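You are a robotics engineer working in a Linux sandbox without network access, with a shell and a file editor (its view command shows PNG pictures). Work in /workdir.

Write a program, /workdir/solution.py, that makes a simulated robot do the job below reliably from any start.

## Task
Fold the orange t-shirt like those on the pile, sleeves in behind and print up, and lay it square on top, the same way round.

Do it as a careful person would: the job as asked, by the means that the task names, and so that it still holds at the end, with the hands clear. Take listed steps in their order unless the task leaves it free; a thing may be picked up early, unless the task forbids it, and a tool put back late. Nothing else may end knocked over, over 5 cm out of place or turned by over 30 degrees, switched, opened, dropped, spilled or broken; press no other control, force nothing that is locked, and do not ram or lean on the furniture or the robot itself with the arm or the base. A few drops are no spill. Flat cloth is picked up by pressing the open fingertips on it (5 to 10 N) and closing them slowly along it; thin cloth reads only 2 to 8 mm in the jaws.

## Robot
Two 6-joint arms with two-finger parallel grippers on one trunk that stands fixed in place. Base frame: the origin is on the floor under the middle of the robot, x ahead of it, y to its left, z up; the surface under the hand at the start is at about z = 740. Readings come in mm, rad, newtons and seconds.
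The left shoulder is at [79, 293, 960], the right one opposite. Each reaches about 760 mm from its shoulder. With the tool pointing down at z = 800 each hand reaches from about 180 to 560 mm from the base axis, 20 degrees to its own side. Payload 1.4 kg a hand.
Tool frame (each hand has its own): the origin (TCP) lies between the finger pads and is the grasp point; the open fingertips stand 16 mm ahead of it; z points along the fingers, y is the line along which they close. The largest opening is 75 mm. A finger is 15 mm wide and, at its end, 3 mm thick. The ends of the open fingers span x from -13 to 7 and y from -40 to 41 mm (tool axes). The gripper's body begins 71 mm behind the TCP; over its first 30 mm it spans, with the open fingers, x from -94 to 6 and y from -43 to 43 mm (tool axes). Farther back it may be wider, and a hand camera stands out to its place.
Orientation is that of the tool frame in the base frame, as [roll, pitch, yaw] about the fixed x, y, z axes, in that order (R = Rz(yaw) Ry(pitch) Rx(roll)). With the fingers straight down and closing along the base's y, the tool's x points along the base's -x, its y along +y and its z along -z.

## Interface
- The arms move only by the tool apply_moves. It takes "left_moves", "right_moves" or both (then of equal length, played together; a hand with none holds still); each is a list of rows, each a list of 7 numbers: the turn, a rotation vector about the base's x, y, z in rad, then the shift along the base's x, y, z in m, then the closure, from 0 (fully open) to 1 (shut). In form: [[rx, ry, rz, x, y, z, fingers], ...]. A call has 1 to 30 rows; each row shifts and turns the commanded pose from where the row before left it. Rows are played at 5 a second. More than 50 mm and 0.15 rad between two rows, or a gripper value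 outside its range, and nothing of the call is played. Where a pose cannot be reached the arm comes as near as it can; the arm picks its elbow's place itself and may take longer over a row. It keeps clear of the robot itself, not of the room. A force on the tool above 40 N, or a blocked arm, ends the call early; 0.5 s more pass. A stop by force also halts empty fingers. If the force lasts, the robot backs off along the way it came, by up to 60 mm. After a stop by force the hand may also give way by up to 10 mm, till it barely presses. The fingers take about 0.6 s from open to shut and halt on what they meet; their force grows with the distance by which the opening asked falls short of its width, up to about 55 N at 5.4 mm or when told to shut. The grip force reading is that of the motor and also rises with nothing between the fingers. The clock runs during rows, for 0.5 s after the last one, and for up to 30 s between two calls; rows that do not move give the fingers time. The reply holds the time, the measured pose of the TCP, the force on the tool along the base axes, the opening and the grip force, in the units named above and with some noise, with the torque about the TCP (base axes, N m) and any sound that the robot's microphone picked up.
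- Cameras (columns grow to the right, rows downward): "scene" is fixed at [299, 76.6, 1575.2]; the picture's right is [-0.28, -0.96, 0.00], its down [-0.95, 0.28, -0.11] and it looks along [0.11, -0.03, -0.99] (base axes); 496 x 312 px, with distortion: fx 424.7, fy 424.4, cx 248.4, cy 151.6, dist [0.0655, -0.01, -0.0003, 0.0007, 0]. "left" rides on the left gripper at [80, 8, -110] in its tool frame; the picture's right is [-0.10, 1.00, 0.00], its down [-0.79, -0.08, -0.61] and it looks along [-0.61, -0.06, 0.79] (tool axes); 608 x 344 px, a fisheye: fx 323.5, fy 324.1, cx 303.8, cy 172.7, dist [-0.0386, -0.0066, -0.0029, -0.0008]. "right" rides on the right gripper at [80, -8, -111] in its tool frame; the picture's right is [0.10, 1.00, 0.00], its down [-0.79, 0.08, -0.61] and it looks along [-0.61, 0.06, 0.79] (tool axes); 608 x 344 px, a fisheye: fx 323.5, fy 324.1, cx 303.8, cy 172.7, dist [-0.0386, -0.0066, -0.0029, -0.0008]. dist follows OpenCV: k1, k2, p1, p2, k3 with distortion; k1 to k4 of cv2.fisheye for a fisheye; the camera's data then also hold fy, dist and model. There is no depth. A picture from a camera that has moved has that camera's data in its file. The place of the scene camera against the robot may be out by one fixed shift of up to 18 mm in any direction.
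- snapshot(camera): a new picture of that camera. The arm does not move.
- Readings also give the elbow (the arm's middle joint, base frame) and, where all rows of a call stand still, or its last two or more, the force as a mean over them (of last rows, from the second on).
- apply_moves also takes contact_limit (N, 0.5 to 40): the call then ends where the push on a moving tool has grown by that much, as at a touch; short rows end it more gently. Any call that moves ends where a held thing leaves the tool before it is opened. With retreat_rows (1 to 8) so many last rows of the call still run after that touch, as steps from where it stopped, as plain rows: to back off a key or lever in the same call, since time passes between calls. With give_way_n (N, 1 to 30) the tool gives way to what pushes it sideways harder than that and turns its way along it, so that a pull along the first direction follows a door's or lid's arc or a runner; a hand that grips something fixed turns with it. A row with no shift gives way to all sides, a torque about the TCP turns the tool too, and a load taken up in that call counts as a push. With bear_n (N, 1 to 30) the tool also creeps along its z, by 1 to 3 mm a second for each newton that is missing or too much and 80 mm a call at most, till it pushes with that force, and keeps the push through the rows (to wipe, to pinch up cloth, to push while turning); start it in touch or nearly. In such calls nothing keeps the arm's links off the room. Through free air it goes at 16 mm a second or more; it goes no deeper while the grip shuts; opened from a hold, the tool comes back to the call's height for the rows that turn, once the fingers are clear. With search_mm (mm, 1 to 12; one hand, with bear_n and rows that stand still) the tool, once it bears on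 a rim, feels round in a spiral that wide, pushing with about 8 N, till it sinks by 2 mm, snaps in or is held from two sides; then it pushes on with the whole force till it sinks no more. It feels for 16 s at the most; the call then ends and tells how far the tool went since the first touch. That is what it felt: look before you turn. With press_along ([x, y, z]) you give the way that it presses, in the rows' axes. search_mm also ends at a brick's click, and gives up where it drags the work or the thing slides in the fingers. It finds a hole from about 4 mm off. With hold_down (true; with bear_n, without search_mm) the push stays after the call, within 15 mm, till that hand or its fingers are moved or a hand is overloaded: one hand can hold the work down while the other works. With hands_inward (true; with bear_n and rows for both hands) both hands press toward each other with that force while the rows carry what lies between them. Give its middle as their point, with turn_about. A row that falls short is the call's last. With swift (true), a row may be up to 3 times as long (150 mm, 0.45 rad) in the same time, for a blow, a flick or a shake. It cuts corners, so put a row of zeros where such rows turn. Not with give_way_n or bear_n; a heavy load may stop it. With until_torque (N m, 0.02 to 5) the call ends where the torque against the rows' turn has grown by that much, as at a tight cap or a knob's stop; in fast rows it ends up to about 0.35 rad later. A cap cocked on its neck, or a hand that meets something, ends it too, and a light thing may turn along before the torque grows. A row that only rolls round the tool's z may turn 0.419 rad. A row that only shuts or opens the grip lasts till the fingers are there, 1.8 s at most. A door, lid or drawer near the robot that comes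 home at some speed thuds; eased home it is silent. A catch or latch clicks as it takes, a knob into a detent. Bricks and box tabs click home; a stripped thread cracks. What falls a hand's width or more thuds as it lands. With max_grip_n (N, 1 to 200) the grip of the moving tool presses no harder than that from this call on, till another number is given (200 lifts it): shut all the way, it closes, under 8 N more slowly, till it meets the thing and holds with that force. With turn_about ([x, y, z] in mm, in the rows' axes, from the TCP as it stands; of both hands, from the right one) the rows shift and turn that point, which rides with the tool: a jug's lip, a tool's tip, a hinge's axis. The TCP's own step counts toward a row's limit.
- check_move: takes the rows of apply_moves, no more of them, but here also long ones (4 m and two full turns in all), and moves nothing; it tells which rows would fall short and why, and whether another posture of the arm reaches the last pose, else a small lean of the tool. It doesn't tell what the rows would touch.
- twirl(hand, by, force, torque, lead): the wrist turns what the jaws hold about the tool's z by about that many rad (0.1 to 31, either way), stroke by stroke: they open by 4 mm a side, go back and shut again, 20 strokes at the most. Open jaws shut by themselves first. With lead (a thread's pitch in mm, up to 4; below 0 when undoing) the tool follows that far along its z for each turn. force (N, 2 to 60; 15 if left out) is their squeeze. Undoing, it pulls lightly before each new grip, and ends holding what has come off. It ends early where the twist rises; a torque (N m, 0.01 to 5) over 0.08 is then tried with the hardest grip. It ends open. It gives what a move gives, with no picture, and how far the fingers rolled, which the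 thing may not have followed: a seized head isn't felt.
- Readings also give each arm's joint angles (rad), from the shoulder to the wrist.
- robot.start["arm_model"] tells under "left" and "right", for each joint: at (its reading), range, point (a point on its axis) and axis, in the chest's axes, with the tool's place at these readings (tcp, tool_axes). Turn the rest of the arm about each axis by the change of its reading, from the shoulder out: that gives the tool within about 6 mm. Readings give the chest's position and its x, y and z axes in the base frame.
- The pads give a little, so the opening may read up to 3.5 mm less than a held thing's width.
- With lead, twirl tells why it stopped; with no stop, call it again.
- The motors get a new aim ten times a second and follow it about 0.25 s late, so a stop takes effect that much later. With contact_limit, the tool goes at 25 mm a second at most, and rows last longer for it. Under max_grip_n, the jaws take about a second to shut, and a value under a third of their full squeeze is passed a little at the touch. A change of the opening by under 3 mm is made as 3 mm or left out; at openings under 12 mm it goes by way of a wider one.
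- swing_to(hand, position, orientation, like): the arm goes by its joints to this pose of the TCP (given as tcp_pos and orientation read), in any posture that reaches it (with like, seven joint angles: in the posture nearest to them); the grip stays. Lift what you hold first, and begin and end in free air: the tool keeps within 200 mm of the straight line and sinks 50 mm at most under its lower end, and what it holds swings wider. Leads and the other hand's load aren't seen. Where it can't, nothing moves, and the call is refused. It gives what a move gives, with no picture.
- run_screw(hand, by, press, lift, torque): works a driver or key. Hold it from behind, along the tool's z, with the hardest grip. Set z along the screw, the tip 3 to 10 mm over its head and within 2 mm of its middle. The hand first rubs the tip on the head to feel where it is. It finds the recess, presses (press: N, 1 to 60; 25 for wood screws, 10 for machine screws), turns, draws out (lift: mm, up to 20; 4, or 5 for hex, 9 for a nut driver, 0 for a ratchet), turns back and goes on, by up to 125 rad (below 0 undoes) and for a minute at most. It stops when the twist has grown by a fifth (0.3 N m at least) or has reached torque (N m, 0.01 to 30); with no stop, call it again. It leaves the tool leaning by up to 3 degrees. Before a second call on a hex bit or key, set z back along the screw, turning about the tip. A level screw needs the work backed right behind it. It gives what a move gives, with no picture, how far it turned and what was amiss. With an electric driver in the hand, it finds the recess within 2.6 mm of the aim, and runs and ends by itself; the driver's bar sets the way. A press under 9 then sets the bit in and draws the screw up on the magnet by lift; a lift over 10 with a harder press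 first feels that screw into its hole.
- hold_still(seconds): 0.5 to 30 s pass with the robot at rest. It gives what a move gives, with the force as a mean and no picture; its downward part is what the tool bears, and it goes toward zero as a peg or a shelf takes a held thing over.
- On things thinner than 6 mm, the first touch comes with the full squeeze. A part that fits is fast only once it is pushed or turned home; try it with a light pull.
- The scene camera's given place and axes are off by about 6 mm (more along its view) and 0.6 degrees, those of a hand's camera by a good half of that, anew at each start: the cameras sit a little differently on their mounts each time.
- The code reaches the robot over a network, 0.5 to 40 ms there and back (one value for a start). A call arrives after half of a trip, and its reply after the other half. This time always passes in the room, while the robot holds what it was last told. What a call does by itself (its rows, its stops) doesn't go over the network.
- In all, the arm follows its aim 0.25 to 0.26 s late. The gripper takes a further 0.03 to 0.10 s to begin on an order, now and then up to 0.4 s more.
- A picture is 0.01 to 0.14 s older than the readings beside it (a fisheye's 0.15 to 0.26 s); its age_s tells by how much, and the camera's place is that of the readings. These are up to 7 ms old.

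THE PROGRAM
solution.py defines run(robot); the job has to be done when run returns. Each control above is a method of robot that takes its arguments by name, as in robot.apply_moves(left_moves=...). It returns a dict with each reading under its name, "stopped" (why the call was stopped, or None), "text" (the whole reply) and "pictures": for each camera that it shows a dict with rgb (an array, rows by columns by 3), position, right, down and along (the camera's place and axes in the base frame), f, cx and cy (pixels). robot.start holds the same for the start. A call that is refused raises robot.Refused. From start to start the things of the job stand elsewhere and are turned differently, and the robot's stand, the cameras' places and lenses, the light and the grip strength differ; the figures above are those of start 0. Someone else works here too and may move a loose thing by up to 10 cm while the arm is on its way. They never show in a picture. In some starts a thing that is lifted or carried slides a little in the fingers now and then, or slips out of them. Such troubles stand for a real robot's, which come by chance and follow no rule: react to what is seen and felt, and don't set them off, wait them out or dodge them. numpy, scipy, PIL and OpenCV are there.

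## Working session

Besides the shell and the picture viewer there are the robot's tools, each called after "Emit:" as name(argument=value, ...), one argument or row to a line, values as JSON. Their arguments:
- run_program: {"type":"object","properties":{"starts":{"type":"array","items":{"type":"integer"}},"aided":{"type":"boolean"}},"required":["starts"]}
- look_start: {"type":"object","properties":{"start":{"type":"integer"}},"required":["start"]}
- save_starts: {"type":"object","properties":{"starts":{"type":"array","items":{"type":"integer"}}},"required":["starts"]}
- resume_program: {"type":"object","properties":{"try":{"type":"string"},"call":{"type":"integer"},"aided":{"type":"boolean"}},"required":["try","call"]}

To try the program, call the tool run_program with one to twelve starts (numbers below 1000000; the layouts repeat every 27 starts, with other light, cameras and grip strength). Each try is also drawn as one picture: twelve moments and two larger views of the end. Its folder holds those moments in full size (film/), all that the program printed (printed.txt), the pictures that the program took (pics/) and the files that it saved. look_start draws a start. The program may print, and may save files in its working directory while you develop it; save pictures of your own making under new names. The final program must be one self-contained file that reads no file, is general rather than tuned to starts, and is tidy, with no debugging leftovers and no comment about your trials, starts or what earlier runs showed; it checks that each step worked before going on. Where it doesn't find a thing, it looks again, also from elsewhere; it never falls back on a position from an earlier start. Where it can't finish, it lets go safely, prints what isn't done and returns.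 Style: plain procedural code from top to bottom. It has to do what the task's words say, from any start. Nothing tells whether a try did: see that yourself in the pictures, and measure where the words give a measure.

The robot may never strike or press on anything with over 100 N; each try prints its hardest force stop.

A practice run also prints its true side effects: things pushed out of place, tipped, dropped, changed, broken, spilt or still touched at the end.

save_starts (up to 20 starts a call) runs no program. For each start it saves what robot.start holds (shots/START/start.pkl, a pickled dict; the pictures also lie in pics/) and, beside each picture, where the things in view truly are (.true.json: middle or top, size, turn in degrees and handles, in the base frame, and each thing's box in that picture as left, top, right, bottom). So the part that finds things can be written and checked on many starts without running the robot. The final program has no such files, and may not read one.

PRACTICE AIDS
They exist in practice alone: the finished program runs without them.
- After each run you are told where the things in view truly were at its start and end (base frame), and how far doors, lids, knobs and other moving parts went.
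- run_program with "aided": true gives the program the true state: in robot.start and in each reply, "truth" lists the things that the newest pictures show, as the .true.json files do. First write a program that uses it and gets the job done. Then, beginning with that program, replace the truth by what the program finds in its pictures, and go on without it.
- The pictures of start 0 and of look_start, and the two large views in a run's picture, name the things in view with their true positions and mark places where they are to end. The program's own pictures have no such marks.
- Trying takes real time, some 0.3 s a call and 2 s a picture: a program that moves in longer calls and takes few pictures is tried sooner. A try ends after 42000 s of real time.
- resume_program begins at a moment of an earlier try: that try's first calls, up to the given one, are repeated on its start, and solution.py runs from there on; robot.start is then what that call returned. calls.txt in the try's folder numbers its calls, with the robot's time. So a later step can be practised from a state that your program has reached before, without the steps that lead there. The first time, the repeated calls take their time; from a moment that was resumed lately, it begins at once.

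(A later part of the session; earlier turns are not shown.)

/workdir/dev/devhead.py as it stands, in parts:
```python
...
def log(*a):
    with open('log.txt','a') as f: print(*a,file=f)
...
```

```bash
cd /workdir/dev; cat core.py; cat devhead.py rhead.py mkr.sh
```

```text
import cv2
import numpy as np
from scipy import ndimage
from scipy.interpolate import BPoly
from scipy.optimize import least_squares
from scipy.spatial.transform import Rotation

SIDE = {'left': 1, 'right': -1}
HAND = {1: 'left', -1: 'right'}
UP = np.array([0., 0., 1.])
TIP = np.array([-3., 0., 16.])      # middle of the fingertips in the tool frame
TABLE = 740.
PILE_TOP = TABLE + 42
LENGTH, WIDTH = 229., 189.          # of a folded shirt
FLOWER = 83.                        # from a folded shirt's fold edge to the middle of its flower
SIDE_FOLD = 99.                     # from the shirt's middle to the line about which a side is turned in
HEM_FOLD = 354.                     # how far along the shirt its hem is carried
TOLERANCE = 25.
TABLE_TINT = np.array([-.24, 0, .16])   # logarithm of the table's red, green and blue over its green

# Heights of the foot and of the top of the cloth's edge.
FLAT, STRIP, PACKET, PILE = TABLE + np.array([(3, 3), (5, 12), (7, 23), (8, 32)])

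# Outlines of an open and of a folded shirt, as (along toward the collar, across from the middle).
HALF_SHIRT = np.array([(0, 167), (257, 167), (247, 205), (341, 257), (397, 167), (439, 72), (453, 55), (439, 22)], float)
HALF_FOLDED = np.array([(3, 45), (14, 82), (50, 88), (207, 91), (224, 48), (214, 14)], float)
SHIRT, FOLDED = (np.vstack([half * [1, -1], half[::-1]]) for half in (HALF_SHIRT, HALF_FOLDED))

# Expected size of the errors: camera shift and turn, then for an arm its six joint offsets and its shift.
SPREAD = {'scene': np.array([12, 12, 15, .6, .6, .6]),
          'left': np.array([2, 2, 2, .5, .4, .4, .6, .5, .8, 3, 2, 3, 20, 6, 6])}
SPREAD['right'] = SPREAD['left']

state = {}


class Trouble(Exception):
    """A step cannot be finished."""


# ---------------------------------------------------------------- geometry

def turn(axis, degrees):
    return cv2.Rodrigues(np.radians(degrees) * np.asarray(axis, float))[0]


def heading(degrees):
    return np.array([np.cos(np.radians(degrees)), np.sin(np.radians(degrees)), 0.])


def bearing(vector):
    return np.degrees(np.arctan2(vector[1], vector[0]))


def lean(axes, tilt, toward):
    """Tilt a tool so that its fingers point toward the given bearing."""
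    return turn(heading(toward - 90), tilt) @ axes


def tool(yaw=0., tilt=0., toward=0.):
    """Tool axes with the fingers down and the camera on the side opposite to yaw."""
    return lean(turn(UP, yaw) @ np.diag([-1., 1., -1.]), tilt, toward)


def place(frame, along, across, z=TABLE):
    """The point with these coordinates in a frame (x, y, yaw) on the table."""
    return np.array([frame[0], frame[1], z]) + along * heading(frame[2]) + across * heading(frame[2] + 90)


def within(frame, points):
    """The (along, across) coordinates of points in a frame."""
    return (np.asarray(points)[..., :2] - frame[:2]) @ turn(UP, frame[2])[:2, :2]


def box(length, width):
    return np.array([(0, -.5), (1, -.5), (1, .5), (0, .5)]) * [length, width]


def wrapped(degrees):
    return (degrees + 180) % 360 - 180


# ---------------------------------------------------------------- the arms

def arm_base(hand):
    return np.array([60., 300. * SIDE[hand], 960.])


def joints(hand, tip, axes):
    """A point on each joint's axis, and the axes, for a tool pose as the motors read it."""
    wrist = tip - axes @ (TIP + [44, 0, 166.3])
    base = arm_base(hand)
    out = heading(bearing(wrist - base))
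    across = np.cross(UP, out)
    link = axes[:, 2] - across * (axes[:, 2] @ across)
    link /= np.linalg.norm(link)
    shoulder, forearm_end = base + 20 * out, wrist - 74 * link
    span = np.linalg.norm(forearm_end - shoulder)
    line = (forearm_end - shoulder) / span
    part = (264 ** 2 - 252.2 ** 2 + span ** 2) / (2 * span)
    elbow = shoulder + part * line + np.sqrt(max(264 ** 2 - part ** 2, 0)) * np.cross(line, across)
    return (np.array([base, shoulder, elbow, forearm_end, wrist, wrist]),
            np.array([UP, across, across, across, np.cross(link, across), axes[:, 2]]))


def arm_error(posture, error):
    """The turn and shift that take what the motors read to where it truly is."""
    rotation, shift = np.eye(3), error[12:15]
    for point, axis, offset in zip(*posture, error[6:12]):
        step = turn(axis, offset)
        rotation, shift = rotation @ step, shift + rotation @ (point - step @ point)
    return rotation, shift


def read_pose(hand):
    axes = Rotation.from_euler('xyz', state['reading'][hand + '_orientation']).as_matrix()
    return np.array(state['reading'][hand + '_tcp_pos']) + axes @ TIP, axes


def pose(hand):
    """Where the fingertips truly are."""
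    tip, axes = read_pose(hand)
    rotation, shift = arm_error(joints(hand, tip, axes), state['error'][hand])
    return rotation @ tip + shift, rotation @ axes


def as_read(hand, tip, axes):
    """What the motors must read for the fingertips to be truly at this pose."""
    read = tip, axes
    for _ in range(2):
        rotation, shift = arm_error(joints(hand, *read), state['error'][hand])
        read = rotation.T @ (tip - shift), rotation.T @ axes
    return read


def in_reach(hand, tip, axes):
    points, directions = joints(hand, *as_read(hand, tip, axes))
    forearm, link = np.diff(points[2:5], axis=0)
    wrist_bend = np.degrees(np.arctan2(np.cross(link, forearm) @ directions[1], forearm @ link))
    return np.linalg.norm(points[3] - points[1]) < 494 and -98 < wrist_bend < 70


def wrist_roll(hand, tip, axes):
    return bearing(-joints(hand, *as_read(hand, tip, axes))[1][4] @ axes)


def within_roll(hand, tip, axes, limit=111):
    """The tool's axes, rolled back as far as the range of the wrist's last joint demands."""
    for _ in range(3):
        roll = wrist_roll(hand, tip, axes)
        axes = axes @ turn(UP, roll - np.clip(roll, -limit, limit))
    return axes


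def turn_between(hand, start, end):
    """The rotation vector from one pose to another, the way round that the wrist's last joint can follow."""
    spin = Rotation.from_matrix(end[1] @ start[1].T).as_rotvec()
    if abs(wrist_roll(hand, (start[0] + end[0]) / 2, cv2.Rodrigues(spin / 2)[0] @ start[1])) > 135:
        return spin * (1 - 2 * np.pi / np.linalg.norm(spin))
    return spin


def reaching(hand, tip, axes, toward=None):
    """The pose with the tool leaned just far enough to be in reach: first toward a bearing, then along the arm."""
    outward = bearing(tip - arm_base(hand))
    for tilt in range(80):
        first = 0 if toward is None else min(tilt, 32)
        leaned = within_roll(hand, tip, lean(lean(axes, first, toward or 0), tilt - first, outward))
        if in_reach(hand, tip, leaned):
            return tip, leaned
    return tip, lean(axes, 60, outward)


def free_yaw(hand, tip, yaw, limit=103):
    """The nearest yaw that the wrist's last joint allows at a place."""
    arm = bearing(tip - arm_base(hand))
    return arm + np.clip(yaw - arm, -limit, limit)


def move(ways, step=40., rows=1, **options):
    """Take each hand through its list of (tip, axes, opening); None keeps a value."""
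    at = {hand: (*pose(hand), state['opening'][hand]) for hand in ways}
    paths = {hand: [(*read_pose(hand), None)] for hand in ways}
    for goals in zip(*ways.values()):
        ends = {hand: tuple(old if new is None else new for old, new in zip(at[hand], goal))
                for hand, goal in zip(ways, goals)}
        turns = {hand: turn_between(hand, at[hand], ends[hand]) for hand in ways}
        count = int(np.ceil(max([rows] + [np.linalg.norm(ends[hand][0] - at[hand][0]) / step for hand in ways]
                                + [np.linalg.norm(t) / .125 for t in turns.values()])))
        for hand, (tip, axes, opening) in at.items():
            for k in np.arange(1, count + 1) / count:
                read = as_read(hand, tip + k * (ends[hand][0] - tip), cv2.Rodrigues(k * turns[hand])[0] @ axes)
                paths[hand].append((*read, opening + k * (ends[hand][2] - opening)))
        at = ends
    moves = {hand: [np.r_[Rotation.from_matrix(b[1] @ a[1].T).as_rotvec(),
                          (b[0] - b[1] @ TIP - a[0] + a[1] @ TIP) / 1000, np.clip(1 - b[2] / 75, 0, 1)].tolist()
                    for a, b in zip(path, path[1:])] for hand, path in paths.items()}
    for first in range(0, max(map(len, moves.values())), 30):
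        part = {hand: rows_of[first:first + 30] for hand, rows_of in moves.items()}
        state['reading'] = state['robot'].apply_moves(**{hand + '_moves': r for hand, r in part.items()}, **options)
        trace(at, part)  #DEV
        for hand, rows_of in part.items():
            state['opening'][hand] = 75 * (1 - rows_of[-1][6])
        if state['reading']['stopped'] and 'bear_n' not in options:
            raise Trouble(f"a move was stopped ({state['reading']['stopped']})")


def go(goals, **options):
    move({hand: [goal] for hand, goal in goals.items()}, **options)


def rest():
    state['reading'] = state['robot'].hold_still(seconds=.5)
    state['n'] += 1  #DEV


def park(hands=tuple(SIDE)):
    """Lift the hands and take them to their own sides, out of the scene camera's view."""
    ways = {}
    for hand in hands:
        tip, axes = pose(hand)
        above = np.array([max(tip[0], 280), tip[1], max(tip[2], 870)])
        ways[hand] = [(*reaching(hand, above, axes), None),
                      (np.array([280., 440. * SIDE[hand], 930.]), tool(20 * SIDE[hand]), 75)]
    move(ways, step=44)


def let_go():
    """Open the fingers where they are and take the hands away."""
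    for _ in range(3):
        try:
            go({hand: (None, None, max(state['opening'][hand], 30)) for hand in SIDE}, rows=3)
            return park()
        except Trouble as trouble:
            print('While letting go:', trouble)


# ---------------------------------------------------------------- seeing

def balanced(camera, rgb):
    """The picture without its camera's colour cast, judged by the table, which is the bluest thing in view."""
    pixels = cv2.blur(rgb, (5, 5))[::4, ::4].reshape(-1, 3) + 4.
    brightness = pixels.sum(1)
    tints = np.log(pixels / pixels[:, 1:2])[brightness >= min(150, np.median(brightness))]
    blueness = tints[:, 2] - tints[:, 0]
    state['tints'][camera].append(np.median(tints[blueness >= np.percentile(blueness, 85)], 0))
    return np.clip(rgb * np.exp(TABLE_TINT - np.median(state['tints'][camera], 0)), 0, 255).astype(np.uint8)


def colours(rgb):
    """The smoothed picture and its masks of orange cloth and of blue table."""
    image = cv2.GaussianBlur(rgb.astype(np.float32), (0, 0), .7) + 4
    red, green, blue = image.transpose(2, 0, 1)
    return image, (red > 1.3 * green) & (red > 1.6 * blue) & (red > 45), (blue > 1.2 * red) & (blue > 30)


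def cloth_edges(rgb):
    """Pixels where cloth meets table, to a fraction of a pixel, and the directions out of the cloth."""
    image, cloth, table = colours(rgb)
    cloth = cv2.morphologyEx(cloth.astype(np.uint8), cv2.MORPH_OPEN, np.ones((3, 3), np.uint8))
    contours = cv2.findContours(cloth, cv2.RETR_EXTERNAL, cv2.CHAIN_APPROX_NONE)[0]
    pixels = np.vstack([c[::3, 0] for c in contours if len(c) > 40] + [np.zeros((0, 2), int)])
    slope = np.gradient(cv2.GaussianBlur(cloth.astype(np.float32), (0, 0), 2))
    outward = -np.stack(slope[::-1], -1)[pixels[:, 1], pixels[:, 0]]
    outward /= np.linalg.norm(outward, axis=1, keepdims=True) + 1e-9
    steps = np.arange(-4, 9.1, .5)
    probes = (pixels[:, None] + steps[:, None] * outward[:, None]).transpose(2, 0, 1)[::-1]
    on_cloth, on_table, redness = (ndimage.map_coordinates(layer.astype(np.float32), probes, order=1)
                                   for layer in (cloth, table, image[..., 0] - image[..., 2]))
    beside, past_shadow = on_table[:, 16:19].min(1) > .5, on_table[:, -3:].min(1) > .5
    clean = (on_cloth[:, :3].min(1) > .5) & (on_cloth[:, 16:19].max(1) < .5) & (beside | past_shadow)
    redness = redness[:, :19]
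    inside, outside = redness[:, :3].mean(1, keepdims=True), redness[:, -3:].mean(1, keepdims=True)
    depth = np.clip((redness - outside) / np.maximum(inside - outside, 1), 0, 1).sum(1, keepdims=True)
    return (pixels + (steps[0] - .25 + depth / 2) * outward)[clean], outward[clean]


def rays(picture, pixels):
    """The directions of pixels in the camera's own axes."""
    if not len(pixels):
        return np.zeros((0, 3))
    matrix = np.array([[picture['f'], 0, picture['cx']], [0, picture['fy'], picture['cy']], [0, 0, 1.]])
    undistort = cv2.fisheye.undistortPoints if picture['model'] == 'fisheye' else cv2.undistortPoints
    flat = undistort(np.asarray(pixels, float).reshape(-1, 1, 2), matrix, np.array(picture['dist'], float))
    return np.c_[flat[:, 0], np.ones(len(flat))]


def look(camera):
    """Take a picture and note its cloth edges and the arm's posture."""
    reply = state['robot'].snapshot(camera=camera)
    state['n'] += 1; state['truth'] = reply.get('truth')  #DEV
    view = dict(reply['pictures'][camera], camera=camera)
    view['rgb'] = balanced(camera, view['rgb'])
    view['axes'] = np.array([view['right'], view['down'], view['along']]).T
    pixels, outward = cloth_edges(view['rgb'])
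    view['edge'], view['next'] = rays(view, pixels), rays(view, pixels + outward[:, ::-1] * [-1, 1])
    if camera in SIDE:
        view['posture'] = joints(camera, *read_pose(camera))
    return view


def camera_pose(view, errors=None):
    error = (errors or state['error'])[view['camera']]
    position, axes = view['position'] + view['axes'] @ error[:3], view['axes'] @ turn(error[3:6], 1)
    if view['camera'] in SIDE:
        rotation, shift = arm_error(view['posture'], error)
        position, axes = rotation @ position + shift, rotation @ axes
    return position, axes


def on_level(camera, directions, z):
    """Where a camera's rays meet the level plane at height z."""
    position, axes = camera
    directions = directions @ axes.T
    return position[:2] + directions[:, :2] * (z - position[2]) / np.minimum(directions[:, 2:], -.05)


def edge_heights(view, levels):
    """The height of each edge point: an edge that faces the camera shows its foot, any other its top."""
    camera = camera_pose(view)
    points, beside = (on_level(camera, view[name], levels[0]) for name in ('edge', 'next'))
    tangent, sight = beside - points, points - camera[0][:2]
    return np.where(tangent[:, :1] * sight[:, 1:] > tangent[:, 1:] * sight[:, :1], levels[1], levels[0])


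def edge_points(view, frame, levels):
    """A view's cloth edges and their outward normals in a frame, and how far each point can be trusted."""
    camera, z = camera_pose(view), edge_heights(view, levels)
    points, beside = (within(frame, on_level(camera, view[name], z)) for name in ('edge', 'next'))
    normals = (beside - points)[:, ::-1] * [-1, 1] / (np.linalg.norm(beside - points, axis=1, keepdims=True) + 1e-9)
    distance = np.hypot(np.linalg.norm(points - within(frame, camera[0]), axis=1), camera[0][2] - z[:, 0])
    trust = np.full(len(points), .7) if view['camera'] == 'scene' else (distance < 520) * 250 / np.maximum(distance, 200)
    return points, normals, trust


def seen_edges(views, frame, levels):
    """The trusted edge points of several views in a frame, and their normals."""
    points, normals, trust = map(np.concatenate, zip(*(edge_points(view, frame, levels) for view in views)))
    return points[trust > 0], normals[trust > 0]


def edge_offset(views, point, outward, levels, window=30, gate=35):
    """How far beyond a point, along the bearing outward, the cloth's edge is seen; None where there is none."""
    points, normals = seen_edges(views, np.r_[point[:2], outward], levels)
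    near = (abs(points[:, 0]) < 35) & (abs(points[:, 1]) < window) & (normals[:, 0] > .75)
    if near.sum() < 4:
        return None
    points, normals = points[near], normals[near]
    offset = np.median(points[:, 0] + points[:, 1] * np.median(normals[:, 1] / normals[:, 0]))
    return offset if abs(offset) < gate else None


def top_view(view, corner, shape, cell, z):
    """The picture redrawn as seen from straight above: rows along x, columns along y, black where unseen."""
    position, axes = camera_pose(view)
    grid = np.stack([*(np.indices(shape) * cell + np.reshape(corner, (2, 1, 1))), np.full(shape, z)], -1)
    local = ((grid - position) @ axes).reshape(-1, 1, 3)
    ahead = local[..., 2] > .45 * np.linalg.norm(local, axis=2)
    matrix = np.array([[view['f'], 0, view['cx']], [0, view['fy'], view['cy']], [0, 0, 1.]])
    project = cv2.fisheye.projectPoints if view['model'] == 'fisheye' else cv2.projectPoints
    pixels = project(local, np.zeros(3), np.zeros(3), matrix, np.array(view['dist'], float))[0]
    pixels = np.where(ahead[..., None], pixels, -9).reshape(*shape, 2).astype(np.float32)
    return cv2.remap(view['rgb'], pixels, None, cv2.INTER_LINEAR)


def match_outline(views, outline, guess, levels, reach=140, spin=40):
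    """The frame near a guess in which an outline covers most cloth and least table."""
    middle, cell = (outline.min(0) + outline.max(0)) / 2, 5.
    radius = int(np.linalg.norm(outline - middle, axis=1).max() / cell) + 7
    size = radius + int(reach / cell)
    corner = place(guess, *middle)[:2] - size * cell
    votes = np.zeros((2 * size + 1,) * 2, np.float32)
    for view in views:
        _, cloth, table = colours(top_view(view, corner, votes.shape, cell, np.mean(levels)))
        votes += cloth.astype(np.float32) - table
    best_score, best = 0, None
    for yaw in guess[2] + np.arange(-spin, spin + 1, 4):
        polygon = np.round((outline - middle) @ turn(UP, -yaw)[:2, :2] / cell + radius).astype(np.int32)
        mask = cv2.fillPoly(np.zeros((2 * radius + 1,) * 2, np.uint8), [polygon[:, ::-1]], 1)
        rim = cv2.dilate(mask, np.ones((11, 11), np.uint8)) - mask
        scores = cv2.matchTemplate(np.sign(votes), mask.astype(np.float32) - rim, cv2.TM_CCORR)
        _, score, _, (column, row) = cv2.minMaxLoc(scores)
        if score > max(best_score, .3 * mask.sum()):
            best_score, best = score, np.r_[corner + (np.array([row, column]) + radius) * cell, yaw]
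    if best is None:
        raise Trouble('the shirt was not found')
    return np.r_[place(best, *-middle)[:2], best[2]]


def nearest_sides(points, normals, outline):
    """For each edge point the nearest side of an outline that faces its way: distance, a point on it, its normal."""
    sides = np.roll(outline, -1, 0) - outline
    facing = np.c_[sides[:, 1], -sides[:, 0]] / np.linalg.norm(sides, axis=1, keepdims=True)
    offsets = points[:, None] - outline
    share = np.clip((offsets * sides).sum(2) / (sides * sides).sum(1), 0, 1)
    gaps = np.linalg.norm(offsets - share[..., None] * sides, axis=2) + 1000 * (normals @ facing.T < .8)
    nearest = gaps.argmin(1)
    return gaps.min(1), outline[nearest], facing[nearest]


def fit_outline(views, outline, frame, levels, calibrate=(), gates=(25, 12, 8)):
    """Refine an outline's frame, and the errors of the named cameras, on the edges seen.

    Also gives the share of the edge points near the outline that lie on it."""
    cuts = np.cumsum([3] + [len(SPREAD[name]) for name in calibrate])
    for gate in np.repeat(gates, 2):
        pairs, all_gaps = [], []
        for view in views:
            points, normals, trust = edge_points(view, frame, levels)
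            gaps, anchors, facing = nearest_sides(points, normals, outline)
            weight = trust * (gaps < gate) / np.hypot(1, 4 * gaps / gate)
            pairs.append((view, edge_heights(view, levels), anchors, facing, weight))
            all_gaps.append(gaps[trust > 0])

        def misfit(x):
            errors = dict(state['error'], **dict(zip(calibrate, np.split(x, cuts)[1:])))
            terms = [5 * errors[name] / SPREAD[name] for name in calibrate] + [.02 * (x[:3] - frame)]
            for view, z, anchors, facing, weight in pairs:
                points = within(x[:3], on_level(camera_pose(view, errors), view['edge'], z))
                terms.append(weight * ((points - anchors) * facing).sum(1))
            return np.concatenate(terms)

        x = least_squares(misfit, np.concatenate([frame] + [state['error'][name] for name in calibrate]), max_nfev=4).x
        frame = x[:3]
        state['error'].update(zip(calibrate, np.split(x, cuts)[1:]))
    gaps = np.concatenate(all_gaps)
    return frame, (gaps < 6).sum() / max((gaps < 40).sum(), 40)


def measure(views, frame, length, width, levels):
    """The frame, length and width of the folded cloth near a frame."""
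    frame = match_outline(views, box(length, width), frame, levels)
    for gates in ((50, 35), (25,)):
        frame = fit_outline(views, box(length, width), frame, levels, gates=gates)[0]
        middles = (length, 0), (length / 2, width / 2), (0, 0), (length / 2, -width / 2)
        far, left, near, right = (edge_offset(views, place(frame, *middle), frame[2] + 90 * k, levels, 70) or 0
                                  for k, middle in enumerate(middles))
        frame = np.r_[place(frame, -near, (left - right) / 2)[:2], frame[2]]
        length, width = length + far + near, width + left + right
    log('MEASURE', frame, round(length), round(width))  #DEV
    return frame, length, width


def find_print(view, near, reach=150, yaw=None):
    """The frame of the folded shirt that lies print up near a point, or None. Its lettering tells an unknown yaw."""
    corner, cell = near[:2] - 400, 2.5
    image, cloth, table = colours(top_view(view, corner, (320, 320), cell, near[2]))
    if not cloth.any():
        return None
    light = ~cloth & ~table & (image[..., 1] > 1.25 * np.median(image[cloth][:, 1]))
    holes, count = ndimage.label(ndimage.binary_fill_holes(cloth) & ~cloth)
    flowers = [corner + cell * np.argwhere(holes == k).mean(0) for k in range(1, count + 1)
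               if 2500 < light[holes == k].sum() * cell ** 2 < 9000]
    distances = [np.linalg.norm(flower - near[:2]) for flower in flowers]
    if min(distances, default=np.inf) > reach:
        return None
    flower = flowers[np.argmin(distances)]
    if yaw is None:
        letters = corner + cell * np.argwhere(light & ndimage.binary_dilation(cloth, iterations=3)) - flower
        letters = letters[abs(np.linalg.norm(letters, axis=1) - 82) < 24]
        yaw = bearing(-letters.mean(0)) if len(letters) > 30 else 0.
    return np.r_[flower - FLOWER * heading(yaw)[:2], yaw]


def look_at(hand, target, yaw, distance=400.):
    """Look down at a point with a hand's camera, from as near the given yaw as the arm allows."""
    toward = bearing(target - arm_base(hand))
    for swerve, tilt in ((swerve, tilt) for swerve in range(0, 130, 12) for tilt in range(0, 55, 3)):
        axes = lean(tool(free_yaw(hand, target, yaw + SIDE[hand] * swerve)), tilt, toward)
        tip = target + axes @ (np.array([-83, 0, 126.]) - distance * np.array([-.51, 0, .86]))
        if in_reach(hand, tip, axes) and tip[0] > 240:
            break
    go({hand: (tip, axes, 75)}, step=44)
    rest()
    return look(hand)


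def look_over(frame, along):
    """Views of a place on the shirt, by the nearer hand's camera and, with the hand away, by the scene camera."""
    target = place(frame, along, 0)
    hand = 'left' if target[1] > -40 else 'right'
    view = look_at(hand, target, frame[2] - 90 * SIDE[hand])
    park([hand])
    return [view, look('scene')]


def check_unmoved(before):
    """Make sure that the cloth lies where an earlier picture of the scene camera shows it."""
    (_, cloth, table), (_, cloth_now, table_now) = colours(before['rgb']), colours(look('scene')['rgb'])
    if min(ndimage.binary_erosion(change).sum() for change in (cloth & table_now, table & cloth_now)) > 40:
        raise Trouble('the cloth has been moved')
import time, pickle, os, sys
import numpy as np
np.set_printoptions(precision=1, suppress=True, linewidth=200)
CENTRES={0:(529,-1),1:(456,-15),2:(508,68),3:(475,-42),4:(440,63),5:(528,-52),6:(473,43),7:(524,19),8:(449,44),9:(486,3),10:(513,11),11:(453,130),12:(496,42),13:(438,-129)}
def log(*a):
    with open('log.txt','a') as f: print(*a,file=f)
def trace(at,part):
    r=state['reading']; state['n']+=1
    nm=[sys._getframe(k).f_code.co_name for k in (2,3,4)]; nm=[x for x in nm if x not in ('go','carry')][0]
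    out=f" c{state['n']} {nm} t={r['clock']:.0f}/{time.time()-state['t0']:.0f}"
    for h in part:
        p,R=pose(h); q,Q,w=at[h]
        out+=f" |{h[0]} {np.round(p).astype(int)} e={np.round(p-q).astype(int)} re={np.degrees(Rotation.from_matrix(R@Q.T).magnitude()):.0f} tilt={np.degrees(np.arccos(min(1,-R[2,2]))):.0f} op={r[h+'_opening']}"
    log(out)
    for l in r['text'].split('\n'):
        if 'joints allow' not in l and 'so far' not in l and (':' not in l[:45] or 'reach' in l or 'stop' in l or 'sound' in l): log('   !!',l.replace('out of reach, approached as far as the arm can','OOR')[:200])
def truth(name='orange t-shirt'):
    t=[x for x in (state.get('truth') or []) if x['name']==name]
    return max(t,key=lambda x:x['centre'][2]) if t else None
def layout(robot):
    T=[x for x in robot.start['truth'] if x['name']=='orange t-shirt'][0]
    return min(CENTRES,key=lambda k:np.hypot(*(np.array(CENTRES[k])-T['centre'][:2])))
def plan_picture(name,views,corner=(130,-380),shape=(640,760),cell=1.,z=743):
    ims=[top_view(v,corner,shape,cell,z)[::-1,::-1] for v in views]
    cv2.imwrite(name+'.png',np.hstack(ims)[...,::-1])
def keep(name,**kw):
    pickle.dump(dict(error=state['error'],opening=state['opening'],n=state['n'],**kw),open(name+'.pkl','wb'))
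    log('KEEP',name,'call',state['n'])


def resume(robot, pkl):
    d = pickle.load(open(pkl, 'rb'))
    state.update(robot=robot, reading=robot.start, error=d['error'], opening={h: 75 for h in SIDE}, tints={c: [] for c in SPREAD}, n=d['n'], t0=time.time(), shirt=d['frame'], pile=d['pile'], shots=[])
    return d
def observe(target, p, hand='left', tilt=33):
    p = np.array(p, float); b = bearing(target - p)
    go({hand: (p, tool(b, tilt, b), 75)}, step=44)
def shot(*cams):
    for c in cams:
        v = look(c); state.setdefault('shots', []).append(cv2.resize(v['rgb'][:, 80:524], (310, 240), interpolation=cv2.INTER_AREA) if c == 'left' else cv2.resize(v['rgb'][:, 80:524], (310, 240), interpolation=cv2.INTER_AREA) if c == 'right' else cv2.resize(v['rgb'][10:250, 130:440], (310, 240)))
    S = state['shots'] + [np.zeros((240, 310, 3), np.uint8)] * (-len(state['shots']) % 6)
    cv2.imwrite('seq.png', np.vstack([np.hstack(S[k:k + 6]) for k in range(0, len(S), 6)])[..., ::-1])
cd /workdir/dev; sed '/^def run(robot)/,$d' main.py > main_norun.py; sh mk.sh core.py grasp.py main_norun.py devtail.py rhead.py "$@"
```

```bash
cd /workdir/dev; cat cl.py; echo ------; cat clz.py; echo -----; cat sheet.py; echo ----; cat hemgrip.py; ls /workdir/runs | tail -15; ls /workdir/runs/041_start355 /workdir/runs/041_start355/pics | head -120
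```

```text
import cv2,numpy as np,sys,re
rows=[]
for s in sys.argv[2:]:
    d=f'/workdir/runs/{sys.argv[1]}_start{s}'
    im=cv2.imread(d+'/seq.png')
    T=[im[r*240:(r+1)*240,c*310:(c+1)*310] for r in range(im.shape[0]//240) for c in range(6)]
    L=open(d+'/log.txt').read()
    n=len(re.findall(r'shove .*\n(?!.*shove)(?!.*!!)',L.split('STEP laying')[0].split('STEP drawing')[1]))
    T=T[2+2*n:]
    t=cv2.imread(d+'/turned.png')[:400,:400]; t=cv2.resize(t,(240,240))
    row=np.hstack([t,T[0],T[2],T[4],T[1],T[3],T[5]]); cv2.putText(row,s,(3,15),0,.6,(0,255,255),2); rows.append(row)
cv2.imwrite('/workdir/tmp/m.png',cv2.resize(np.vstack(rows),None,fx=.92,fy=.92,interpolation=cv2.INTER_AREA))
------
import cv2,numpy as np,sys
run,hand=sys.argv[1:3]; rows=[]
import re
for s in sys.argv[3:]:
    d=f'/workdir/runs/{run}_start{s}'
    im=cv2.imread(d+'/seq.png')
    T=[im[r*240:(r+1)*240,c*310:(c+1)*310] for r in range(im.shape[0]//240) for c in range(6)]
    L=open(d+'/log.txt').read()
    n=len(re.findall(r'shove .*\n(?!.*shove)(?!.*!!)',L.split('STEP laying')[0].split('STEP drawing')[1]))
    T=T[2+2*n:][(hand=='right'):6:2]; O=[]
    for t in T:
        t=np.rot90(t[20:175,80:225],1 if hand=='left' else -1)
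        t=np.clip(255*(t/np.percentile(t[...,2],85)*.8)**.6,0,255).astype(np.uint8)
        O.append(cv2.resize(t,None,fx=2.05,fy=2.05,interpolation=cv2.INTER_CUBIC))
    row=np.hstack(O); cv2.putText(row,s,(3,15),0,.6,(0,255,255),2); rows.append(row)
rows+=[rows[0]*0]*(len(rows)%2)
cv2.imwrite('/workdir/tmp/m.png',np.vstack([np.hstack(rows[k:k+2]) for k in range(0,len(rows),2)]))
-----
import sys,glob,os
from PIL import Image, ImageDraw
# sheet.py run height 'name[:x0,y0,x1,y1];...' starts...
run=sys.argv[1]; H=int(sys.argv[2]); specs=sys.argv[3].split(';'); tiles=[]
for st in sys.argv[4:]:
    D=glob.glob(f'/workdir/runs/{run}_start{st}')+glob.glob(f'/workdir/runs/{run}_start{st}_*'); row=[]
    for sp in specs:
        nm,*b=sp.split(':'); f=f'{D[0]}/{nm}.png'
        if not os.path.exists(f): continue
        i=Image.open(f).convert('RGB')
        if b: i=i.crop([int(x) for x in b[0].split(',')])
        i=i.resize((int(i.width*H/i.height),H),Image.LANCZOS); ImageDraw.Draw(i).text((3,3),f'{st} {nm}',fill=(255,255,0)); row.append(i)
    if row: tiles.append(row)
w=max(sum(i.width for i in r) for r in tiles); per=min(len(tiles),max(1,1800//w)); W=Image.new('RGB',(w*per,H*((len(tiles)+per-1)//per)))
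for k,r in enumerate(tiles):
    x=w*(k%per)
    for i in r: W.paste(i,(x,H*(k//per))); x+=i.width
W.save('/workdir/tmp/m.png')
----
import sys,re,ast,glob,numpy as np
np.set_printoptions(precision=0,suppress=True,linewidth=200)
rows=[]
for D in sorted(sum((glob.glob(f'/workdir/runs/{r}_start*') for r in sys.argv[1:]),[])):
    X=open(D+'/log.txt').read()
    if 'STEP laying' not in X: continue
    X=X.split('STEP laying')[1].split('STEP putting')[0]
    if 'held right' not in X: continue
    T=[ast.literal_eval(l) for l in X.split('\n') if l.startswith('{')]
    m=np.array(re.findall(r'-?\d+\.?\d*',re.search('MEASURE.*',X)[0]),float)
    a=np.radians(m[2]); R=np.array([[np.cos(a),-np.sin(a)],[np.sin(a),np.cos(a)]]); w=lambda p:((np.array(p)[...,:2]-m[:2])@R)
    Y=X[:X.index('held right')+40]; out=w(T[0]['corners']); out=out[np.argsort(out[:,0])]; far=out[2:][np.argsort(out[2:,1])]
    Tf=T[-1]; cf=np.array(Tf['corners'])[:,:2]; nf=np.array(Tf['neck'])[:2]; cf=cf[np.argsort(-np.linalg.norm(cf-nf,axis=1))]; f0=cf[:2].mean(0); u=(cf[0]-cf[1])[::-1]*[1,-1]; u/=np.linalg.norm(u); u*=np.sign(u@(nf-f0))
    for k,h in enumerate(('left','right')):
        P=np.array([p.split() for l in Y.split('\n') if re.match(r' c\d+ (clasp|creep)',l) for p in re.findall(r'\|%s \[(.*?)\]'%h[0],l)],float)
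        H=re.findall(r'held %s \[(.*?)\] (\S+)'%h,X); tip=w(P[-1]); hem=w(T[0]['own_corners'][:2])[k]
        rows.append((hem[0]-tip[0],f"{D[-12:]} {h[0]} past hem {hem[0]-tip[0]:3.0f} past corner {far[k,0]-tip[0]:3.0f} seen {H[0][0]} hem lat {abs(hem[1])-abs(tip[1]):3.0f} op {[float(x[1]) for x in H]} neck {w(T[0]['neck'])[0]:.0f}->{(nf-f0)@u:.0f} hem {hem[0]:.0f}->{(np.array(Tf['own_corners'][1-k])[:2]-f0)@u:.0f}/{(np.array(Tf['own_corners'][k])[:2]-f0)@u:.0f} top {Tf['top_z']:.0f}"))
for r in sorted(rows): print(r[1])
040_start335
040_start336
040_start337
041_start351
041_start352
041_start354
041_start355
041_start357
041_start358
041_start359
041_start360
041_start361
041_start362
041_start363
041_start364
/workdir/runs/041_start355:
calls.txt
film
film.png
final.png
half.pkl
halfway.pkl
halfway.png
hang.pkl
laid.png
log.txt
packet.png
pics
printed.txt
seq.png
sides.pkl
solution.py
step1.png
step2.png
strip.png
trial.pkl
trial.png
turned.pkl
turned.png

/workdir/runs/041_start355/pics:
000_left.json
000_left.png
000_right.json
000_right.png
000_scene.json
000_scene.png
001_left.json
001_left.png
002_right.json
002_right.png
004_scene.json
004_scene.png
007_left.json
007_left.png
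008_right.json
008_right.png
012_left.json
012_left.png
013_right.json
013_right.png
017_left.json
017_left.png
018_right.json
018_right.png
021_left.json
021_left.png
022_right.json
022_right.png
027_right.json
027_right.png
031_right.json
031_right.png
034_right.json
034_right.png
037_right.json
037_right.png
040_scene.json
040_scene.png
044_scene.json
044_scene.png
045_right.json
045_right.png
059_scene.json
059_scene.png
060_scene.json
060_scene.png
064_scene.json
064_scene.png
065_left.json
065_left.png
079_scene.json
079_scene.png
083_left.json
083_left.png
085_scene.json
085_scene.png
090_scene.json
090_scene.png
091_left.json
091_left.png
092_right.json
092_right.png
103_left.json
103_left.png
104_right.json
104_right.png
111_left.json
111_left.png
114_scene.json
114_scene.png
127_left.json
127_left.png
129_scene.json
129_scene.png
142_left.json
142_left.png
144_scene.json
144_scene.png
147_right.json
147_right.png
150_right.json
150_right.png
153_right.json
153_right.png
157_right.json
157_right.png
170_left.json
170_left.png
171_right.json
171_right.png
177_right.json
177_right.png
180_right.json
180_right.png
```

```bash
cd /workdir/dev; python3 hemgrip.py 039 040 041; sed -n '/STEP laying/,/STEP putting/p' /workdir/runs/041_start355/log.txt | cut -c1-260 | head -90
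```

```text
040_start335 r past hem -25 past corner  -0 seen 59. 21. hem lat  -9 op [4.7] neck 213->198 hem 182->198/176 top 821
040_start325 r past hem -17 past corner  14 seen 62. 18. hem lat -11 op [3.2, 4.3] neck 223->202 hem 185->185/177 top 817
039_start304 r past hem -11 past corner  46 seen 62. 23. hem lat   7 op [3.4, 4.0] neck 228->216 hem 163->189/180 top 816
039_start297 r past hem   1 past corner  38 seen 55. 23. hem lat   7 op [3.6] neck 218->204 hem 173->192/190 top 821
041_start357 r past hem   2 past corner  54 seen 66. 25. hem lat  -9 op [6.1] neck 231->205 hem 174->174/164 top 827
039_start298 r past hem   4 past corner  49 seen 60. 25. hem lat   9 op [5.3] neck 226->209 hem 175->186/187 top 813
041_start362 r past hem   4 past corner  58 seen 68. 24. hem lat   9 op [4.8] neck 226->183 hem 163->150/71 top 827
041_start359 r past hem   6 past corner  58 seen 65. 27. hem lat  27 op [7.4] neck 230->207 hem 171->191/177 top 818
039_start309 r past hem   7 past corner  45 seen 62. 25. hem lat   5 op [7.4] neck 223->210 hem 173->190/187 top 824
040_start331 l past hem   8 past corner  42 seen  55. -29. hem lat  -5 op [4.2] neck 222->203 hem 179->187/81 top 841
039_start305 r past hem   8 past corner  61 seen 67. 23. hem lat  12 op [4.4, 4.4, 4.4] neck 225->207 hem 165->76/162 top 831
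040_start332 r past hem  11 past corner  43 seen 56. 20. hem lat  12 op [2.7, 6.5] neck 223->191 hem 182->177/172 top 827
039_start300 l past hem  11 past corner  44 seen  57. -14. hem lat -21 op [7.8] neck 223->205 hem 183->188/185 top 817
039_start298 l past hem  12 past corner  46 seen  56. -16. hem lat -11 op [7.1] neck 226->209 hem 179->187/186 top 813
041_start355 r past hem  12 past corner  61 seen 64. 27. hem lat  18 op [3.5] neck 233->233 hem 173->202/58 top 823
040_start336 r past hem  12 past corner  46 seen 54. 28. hem lat  10 op [8.1] neck 224->201 hem 178->179/179 top 822
040_start337 r past hem  13 past corner  39 seen 57. 25. hem lat  22 op [7.2] neck 203->198 hem 174->201/192 top 823
041_start359 l past hem  13 past corner  54 seen  68. -25. hem lat -23 op [8.0] neck 230->207 hem 181->177/191 top 818
039_start300 r past hem  13 past corner  46 seen 59. 26. hem lat  14 op [6.5] neck 223->205 hem 178->185/188 top 817
040_start334 r past hem  14 past corner  39 seen 53. 29. hem lat   2 op [8.4] neck 212->207 hem 180->192/192 top 824
039_start307 r past hem  14 past corner  44 seen 62. 27. hem lat   0 op [7.3] neck 210->195 hem 174->188/186 top 822
041_start363 r past hem  15 past corner  61 seen 71. 23. hem lat  13 op [3.1, 4.2] neck 222->194 hem 168->170/102 top 830
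041_start358 r past hem  15 past corner  58 seen 71. 25. hem lat   2 op [8.2] neck 226->191 hem 173->163/172 top 823
041_start363 l past hem  15 past corner  58 seen  71. -32. hem lat   0 op [8.6, 8.6] neck 222->194 hem 168->102/170 top 830
041_start351 r past hem  16 past corner  62 seen 73. 21. hem lat -15 op [7.9] neck 231->207 hem 173->183/178 top 815
040_start324 r past hem  16 past corner  45 seen 57. 24. hem lat   6 op [5.6] neck 219->206 hem 177->195/188 top 824
040_start331 r past hem  16 past corner  48 seen 54. 25. hem lat  11 op [6.7] neck 222->203 hem 182->81/187 top 841
041_start358 l past hem  16 past corner  60 seen  66. -28. hem lat -13 op [7.5] neck 226->191 hem 174->172/163 top 823
041_start361 r past hem  17 past corner  52 seen 66. 21. hem lat  -4 op [3.8] neck 215->205 hem 173->190/188 top 824
039_start301 l past hem  17 past corner  52 seen  60. -17. hem lat -23 op [8.0] neck 229->207 hem 186->192/192 top 820
039_start305 l past hem  17 past corner  45 seen  52. -13. hem lat -33 op [0.0, 2.6, 3.1] neck 225->207 hem 186->162/76 top 831
039_start301 r past hem  17 past corner  53 seen 61. 22. hem lat  12 op [7.1] neck 229->207 hem 182->192/192 top 820
041_start362 l past hem  17 past corner  64 seen  71. -28. hem lat  -3 op [6.7] neck 226->183 hem 172->71/150 top 827
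041_start364 r past hem  18 past corner  58 seen 66. 28. hem lat  21 op [6.3] neck 213->189 hem 169->194/167 top 827
041_start352 l past hem  18 past corner  65 seen  72. -30. hem lat   6 op [4.0] neck 239->179 hem 184->141/95 top 835
039_start310 r past hem  18 past corner  25 seen 51. 33. hem lat   3 op [6.8] neck 199->170 hem 182->19/163 top 830
040_start333 r past hem  19 past corner  41 seen 59. 25. hem lat   5 op [7.2] neck 203->195 hem 174->191/193 top 825
039_start310 l past hem  20 past corner  29 seen  49. -19. hem lat -12 op [4.3] neck 199->170 hem 176->163/19 top 830
039_start303 r past hem  21 past corner  54 seen 56. 26. hem lat  -6 op [8.8] neck 231->208 hem 190->193/192 top 814
040_start328 l past hem  22 past corner  50 seen  58. -30. hem lat -16 op [2.9, 5.5, 5.5] neck 220->155 hem 185->188/174 top 834
039_start297 l past hem  22 past corner  45 seen  66. -17. hem lat -27 op [6.2] neck 218->204 hem 185->190/192 top 821
039_start307 l past hem  22 past corner  45 seen  61. -17. hem lat -13 op [6.3] neck 210->195 hem 172->186/188 top 822
040_start324 l past hem  22 past corner  45 seen  56. -30. hem lat -15 op [7.9] neck 219->206 hem 183->188/195 top 824
039_start309 l past hem  22 past corner  53 seen  60. -17. hem lat -22 op [8.6] neck 223->210 hem 183->187/190 top 824
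039_start304 l past hem  23 past corner  57 seen  62. -19. hem lat -17 op [4.3, 4.3] neck 228->216 hem 185->180/189 top 816
040_start336 l past hem  23 past corner  55 seen  60. -30. hem lat -11 op [8.6] neck 224->201 hem 184->179/179 top 822
040_start327 r past hem  24 past corner  52 seen 53. 25. hem lat  14 op [4.4] neck 228->190 hem 189->183/184 top 825
039_start308 r past hem  24 past corner  53 seen 64. 27. hem lat  14 op [5.9, 5.9] neck 214->200 hem 175->202/184 top 817
040_start325 l past hem  25 past corner  55 seen  55. -30. hem lat   6 op [8.7, 8.7] neck 223->202 hem 185->177/185 top 817
040_start332 l past hem  25 past corner  54 seen  57. -39. hem lat   5 op [8.0, 8.0] neck 223->191 hem 188->172/177 top 827
041_start352 r past hem  25 past corner  73 seen 69. 27. hem lat  20 op [3.8] neck 239->179 hem 182->95/141 top 835
041_start360 l past hem  26 past corner  56 seen  71. -28. hem lat  14 op [6.7] neck 207->195 hem 166->176/188 top 823
041_start364 l past hem  28 past corner  54 seen  69. -30. hem lat  -3 op [7.8] neck 213->189 hem 174->167/194 top 827
041_start355 l past hem  28 past corner  66 seen  72. -27. hem lat  -8 op [6.3] neck 233->233 hem 184->58/202 top 823
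041_start354 r past hem  28 past corner  66 seen 72. 20. hem lat   1 op [2.6, 7.4] neck 229->210 hem 183->187/193 top 828
040_start328 r past hem  29 past corner  55 seen 52. 28. hem lat  20 op [2.4, 3.4, 4.3] neck 220->155 hem 186->174/188 top 834
039_start306 r past hem  29 past corner  44 seen 62. 25. hem lat  -6 op [7.3] neck 207->147 hem 187->188/186 top 852
040_start334 l past hem  29 past corner  48 seen  56. -30. hem lat   6 op [7.2] neck 212->207 hem 177->192/192 top 824
041_start360 r past hem  30 past corner  49 seen 70. 25. hem lat  -5 op [4.5] neck 207->195 hem 177->188/176 top 823
041_start351 l past hem  30 past corner  70 seen  70. -32. hem lat -37 op [8.7] neck 231->207 hem 181->178/183 top 815
041_start357 l past hem  30 past corner  80 seen  72. -32. hem lat  12 op [7.4] neck 231->205 hem 175->164/174 top 827
039_start306 l past hem  31 past corner  45 seen  61. -18. hem lat -16 op [5.0] neck 207->147 hem 176->186/188 top 852
040_start330 r past hem  31 past corner  58 seen 62. 20. hem lat  -7 op [6.5] neck 228->198 hem 192->198/199 top 826
041_start361 l past hem  33 past corner  61 seen  72. -30. hem lat  -2 op [8.4] neck 215->205 hem 172->188/190 top 824
041_start354 l past hem  35 past corner  76 seen  73. -31. hem lat   8 op [6.8, 6.8] neck 229->210 hem 180->193/187 top 828
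040_start335 l past hem  35 past corner  54 seen  60. -30. hem lat  -4 op [7.8] neck 213->198 hem 187->176/198 top 821
040_start333 l past hem  36 past corner  46 seen  57. -30. hem lat  -1 op [8.6] neck 203->195 hem 181->193/191 top 825
040_start337 l past hem  36 past corner  48 seen  61. -31. hem lat   3 op [7.2] neck 203->198 hem 183->192/201 top 823
040_start327 l past hem  37 past corner  61 seen  66. -30. hem lat  -2 op [4.6] neck 228->190 hem 194->184/183 top 825
039_start303 l past hem  40 past corner  72 seen  61. -17. hem lat  -3 op [7.5] neck 231->208 hem 193->192/193 top 814
039_start308 l past hem  44 past corner  48 seen  56. -13. hem lat -33 op [1.9, 5.0] neck 214->200 hem 196->184/202 top 817
040_start330 l past hem  48 past corner  68 seen  59. -31. hem lat   7 op [8.3] neck 228->198 hem 198->199/198 top 826
STEP laying the shirt on the pile
 c190 look_at t=236/2158 |l [583 368 960] e=[-2  2  5] re=1 tilt=18 op=74.9
 c193 park t=242/2167 |l [283 437 927] e=[ 3 -3 -3] re=1 tilt=1 op=74.9
{'name': 'orange t-shirt', 'centre': [624.0, 246.0, 751.0], 'corners': [[490.0, 315.0, 745.0], [525.0, 128.0, 747.0], [744.0, 171.0, 753.0], [701.0, 364.0, 749.0]], 'top_z': 774.0, 'own_corners': [[533.0, 291.0, 752.0], [569.0, 161.0, 762.0], [578.0, 282.0, 75
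MEASURE [ 725.8  262.9 -169. ] 237 195
KEEP turned call 194
 c195 clasp t=247/2181 |l [470 288 865] e=[-2 -1  3] re=1 tilt=60 op=51.8 |r [510 137 865] e=[ 4 -9  4] re=1 tilt=60 op=49.7
 c196 clasp t=248/2183 |l [473 291 827] e=[2 1 1] re=0 tilt=60 op=51.8 |r [506 148 824] e=[ 0  2 -1] re=1 tilt=59 op=49.7
 c197 clasp t=249/2185 |l [471 290 808] e=[-1  1 -2] re=0 tilt=60 op=51.8 |r [508 150 816] e=[1 5 6] re=1 tilt=61 op=49.7
   offset left -7.420564379880326
   offset left 3.8179079793845894
   offset left -1.6797286658116128
   offset left 0.06002256772617792
   offset right -13.36931035130654
   offset right -15.68709936833628
   offset right 8.710692388296447
   offset right -0.2584949398549327
 c201 clasp t=250/2197 |l [477 294 775] e=[-3  0 -3] re=1 tilt=60 op=51.8 |r [507 158 773] e=[-1 -4 -4] re=1 tilt=59 op=49.7
 c202 touch_down t=252/2230 |l [478 294 766] e=[ 1  0 -9] re=1 tilt=61 op=51.4 |r [509 162 773] e=[2 4 0] re=2 tilt=61 op=49.3
 c203 touch_down t=254/2267 |l [481 294 766] e=[3 0 0] re=2 tilt=62 op=51.4 |r [512 164 773] e=[3 2 0] re=1 tilt=62 op=49.3
   creep left 0 0 [-5.3, -1.3, 6.7]
   creep right 0 0 [-4.4, -6.0, 5.3]
 c206 creep t=255/2301 |l [491 294 766] e=[-4 -1  0] re=0 tilt=62 op=51.4 |r [519 174 773] e=[-6  5  0] re=1 tilt=63 op=49.3
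   creep left 10 4 [-7.8, -1.5, 7.2]
   creep right 10 4 [-7.1, -6.0, 5.5]
 c207 creep t=256/2334 |l [505 295 766] e=[0 0 0] re=0 tilt=63 op=51.4 |r [532 178 773] e=[-1  1  0] re=0 tilt=63 op=49.3
   creep left 24 4 [-9.1, 0.8, 6.2]
   creep right 24 4 [-7.5, -9.2, 6.3]
 c208 creep t=257/2368 |l [519 294 766] e=[ 0 -1  0] re=0 tilt=62 op=51.4 |r [547 180 773] e=[ 1 -1  0] re=0 tilt=62 op=49.3
   creep left 38 4 [-10.3, 0.7, 6.5]
   creep right 38 3 [-7.8, -7.8, 5.9]
 c209 creep t=258/2404 |l [532 294 766] e=[-2 -1  0] re=0 tilt=62 op=51.4 |r [560 183 773] e=[ 0 -1  0] re=0 tilt=62 op=49.3
   creep left 50 6 [-10.2, 0.4, 6.4]
   creep right 52 4 [-8.2, -6.5, 6.8]
 c210 creep t=260/2447 |l [547 294 766] e=[ 1 -2  0] re=1 tilt=62 op=51.4 |r [576 185 773] e=[ 2 -2  0] re=0 tilt=62 op=49.3
   creep left 65 5 [-7.9, -0.3, 6.1]
   creep right 67 2 [-8.2, -9.9, 6.7]
 c211 creep t=261/2480 |l [552 293 766] e=[-1 -4  0] re=1 tilt=62 op=51.4
   creep left 70 6 [-9.0, -1.4, 7.1]
   creep right 69 1 [-4.5, -5.8, 4.7]
 c214 clasp t=263/2555 |l [559 304 755] e=[  5   4 -12] re=1 tilt=61 op=6.3 |r [577 181 759] e=[ -6   4 -15] re=1 tilt=62 op=3.5
   held left [ 72. -27.] 6.3
   held right [64. 27.] 3.5
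pinch [318.5 194.   11. ] {'left': array([168.,  62.]), 'right': array([173., -62.])}
 c217 lay_on_pile t=265/2611 |l [536 301 805] e=[ -3   0 -15] re=1 tilt=43 op=6.3 |r [552 175 796] e=[ -5  -3 -29] re=3 tilt=45 op=3.5
 c221 lay_on_pile t=269/2737 |l [501 297 962] e=[ 1  2 10] re=1 tilt=25 op=5.9 |r [520 172 953] e=[ 2  0 -3] re=1 tilt=52 op=3.5
 c222 lay_on_pile t=272/2828 |l [271 250 951] e=[ 5  3 -1] re=1 tilt=27 op=5.9 |r [295 124 969] e=[ 6 -2 12] re=1 tilt=27 op=3.5
 c226 lay_on_pile t=276/2924 |l [442 281 771] e=[-6 -1  3] re=1 tilt=25 op=5.9 |r [469 161 782] e=[-7  0 14] re=1 tilt=37 op=3.5
 c227 lay_on_pile t=277/2963 |l [495 289 770] e=[ 0 -2  2] re=0 tilt=26 op=5.9 |r [527 174 773] e=[2 3 5] re=1 tilt=46 op=3.5
TRIAL {'name': 'orange t-shirt', 'centre': [439.0, 232.0, 757.0], 'corners': [[336.0, 300.0, 761.0], [395.0, 125.0, 751.0], [538.0, 137.0, 762.0], [504.0, 313.0, 762.0]], 'top_z': 790.0, 'own_corners': [[499.0, 291.0, 770.0], [466.0, 320.0, 749.0], [495.0, 166
MEASURE [347.6 210.5   9.3] 238 189
wrap 14
pinch left [168.  62.] [496. 289. 770.] [159.  54.]
wrap 20
pinch right [173. -62.] [527. 174. 772.] [171. -65.]
KEEP trial call 231
 c232 lay_on_pile t=282/3096 |l [441 277 990] e=[ 3  3 -9] re=1 tilt=26 op=5.9 |r [471 157 991] e=[  3  -1 -26] re=2 tilt=49 op=3.5
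 c233 lay_on_pile t=286/3170 |l [ 315  -33 1003] e=[-4  4  5] re=1 tilt=26 op=5.9 |r [ 277 -148 1032] e=[ 4 -1 15] re=2 tilt=27 op=3.5
{'name': 'orange t-shirt', 'centre': [312.0, -73.0, 900.0], 'corners': [[255.0, -173.0, 1034.0], [303.0, -178.0, 937.0], [397.0, 25.0, 745.0], [303.0, 7.0, 827.0]], 'top_z': 1053.0, 'own_corners': [[326.0, -33.0, 1001.0], [391.0, 28.0, 751.0], [298.0, -180.0, 
TOP {'name': 'folded orange t-shirt', 'centre': [408.0, -133.0, 771.0], 'size': [189.0, 229.0, 21.0], 'yaw': -114.0, 'tilt': 0, 'foot_top_z': [761.0, 782.0]}
KEEP hang call 237
 c238 lay_down t=289/3262 |l [447 -95 816] e=[-6 -2  6] re=1 tilt=30 op=5.9 |r [ 417 -210  810] e=[-7  0  0] re=1 tilt=26 op=3.5
 c239 lay_down t=290/3294 |l [ 476 -106  814] e=[ 1 -3  4] re=1 tilt=34 op=5.9 |r [ 446 -220  810] e=[0 0 0] re=1 tilt=26 op=3.5
{'name': 'orange t-shirt', 'centre': [398.0, -110.0, 796.0], 'corners': [[284.0, -117.0, 794.0], [437.0, -249.0, 815.0], [505.0, -82.0, 788.0], [357.0, 25.0, 759.0]], 'top_z': 832.0, 'own_corners': [[486.0, -104.0, 810.0], [416.0, 13.0, 748.0], [410.0, -191.0,
TOP {'name': 'folded orange t-shirt', 'centre': [408.0, -133.0, 771.0], 'size': [189.0, 229.0, 21.0], 'yaw': -114.0, 'tilt': 0, 'foot_top_z': [761.0, 782.0]}
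 c242 lay_down t=292/3341 |l [ 523 -120  820] e=[ 6  0 -4] re=1 tilt=41 op=28.3 |r [ 487 -239  824] e=[ 0 -2  1] re=1 tilt=26 op=28.3
 c243 lay_down t=293/3361 |l [ 513 -114  878] e=[  1   5 -19] re=2 tilt=42 op=28.3 |r [ 483 -237  887] e=[  0  -2 -10] re=1 tilt=25 op=28.3
 c244 park t=298/3368 |l [281 435 942] e=[ 1 -5 12] re=1 tilt=1 op=73.1 |r [ 283 -438  936] e=[3 2 6] re=2 tilt=1 op=74.9
 c245 look_at t=300/3371 |r [ 267  -87 1017] e=[-3 -2  3] re=1 tilt=3 op=74.9
{'name': 'orange t-shirt', 'centre': [399.0, -110.0, 794.0], 'corners': [[283.0, -117.0, 792.0], [466.0, -254.0, 803.0], [538.0, -107.0, 802.0], [356.0, 25.0, 759.0]], 'top_z': 823.0, 'own_corners': [[513.0, -111.0, 788.0], [415.0, 13.0, 748.0], [409.0, -191.0
PILE now in seen frame [8. 2.] -1.2 771.0
RESULT corners [[-6, -36], [217, -87], [223, 77], [3, 123]] own [[201, 63], [62, 136], [139, -53], [117, -15]] neck [228. -15.] top 823.0
 c248 look_at t=304/3377 |r [365 -44 959] e=[-5  0  1] re=1 tilt=1 op=74.9
STEP putting the pile back
```

```bash
cd /workdir/dev; cat > cl2.py <<'E'
import cv2,numpy as np,sys,re,glob,os
# hand pictures at the clasp: cl2.py run hand starts
run,hand=sys.argv[1:3]; rows=[]
for s in sys.argv[3:]:
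    d=f'/workdir/runs/{run}_start{s}'
    L=open(d+'/log.txt').read().split('STEP laying')[1].split('STEP putting')[0]
    c0=int(re.search(r' c(\d+) touch_down',L)[1]); 
    F=[f for f in sorted(glob.glob(d+f'/pics/*_{hand}.png')) if int(os.path.basename(f)[:3])>c0][:4]
    O=[]
    for f in F:
        t=cv2.imread(f)[20:260,180:430]
        t=np.rot90(t,1 if hand=='left' else -1)
        t=np.clip(255*(t/np.percentile(t[...,2],85)*.8)**.7,0,255).astype(np.uint8)
        t=cv2.resize(t,None,fx=1.45,fy=1.45,interpolation=cv2.INTER_CUBIC); cv2.putText(t,os.path.basename(f)[:3],(3,35),0,.5,(0,255,255),1); O.append(t)
    t=cv2.imread(d+'/turned.png')[:400,:400]; t=cv2.resize(t,(O[0].shape[0],)*2,interpolation=cv2.INTER_CUBIC)
    row=np.hstack([t]+O); cv2.putText(row,s,(3,15),0,.6,(0,255,255),2); rows.append(row)
cv2.imwrite('/workdir/tmp/m.png',np.vstack(rows))
E
python3 cl2.py 041 right 355 352 362 363
```

```text
(no output)
```

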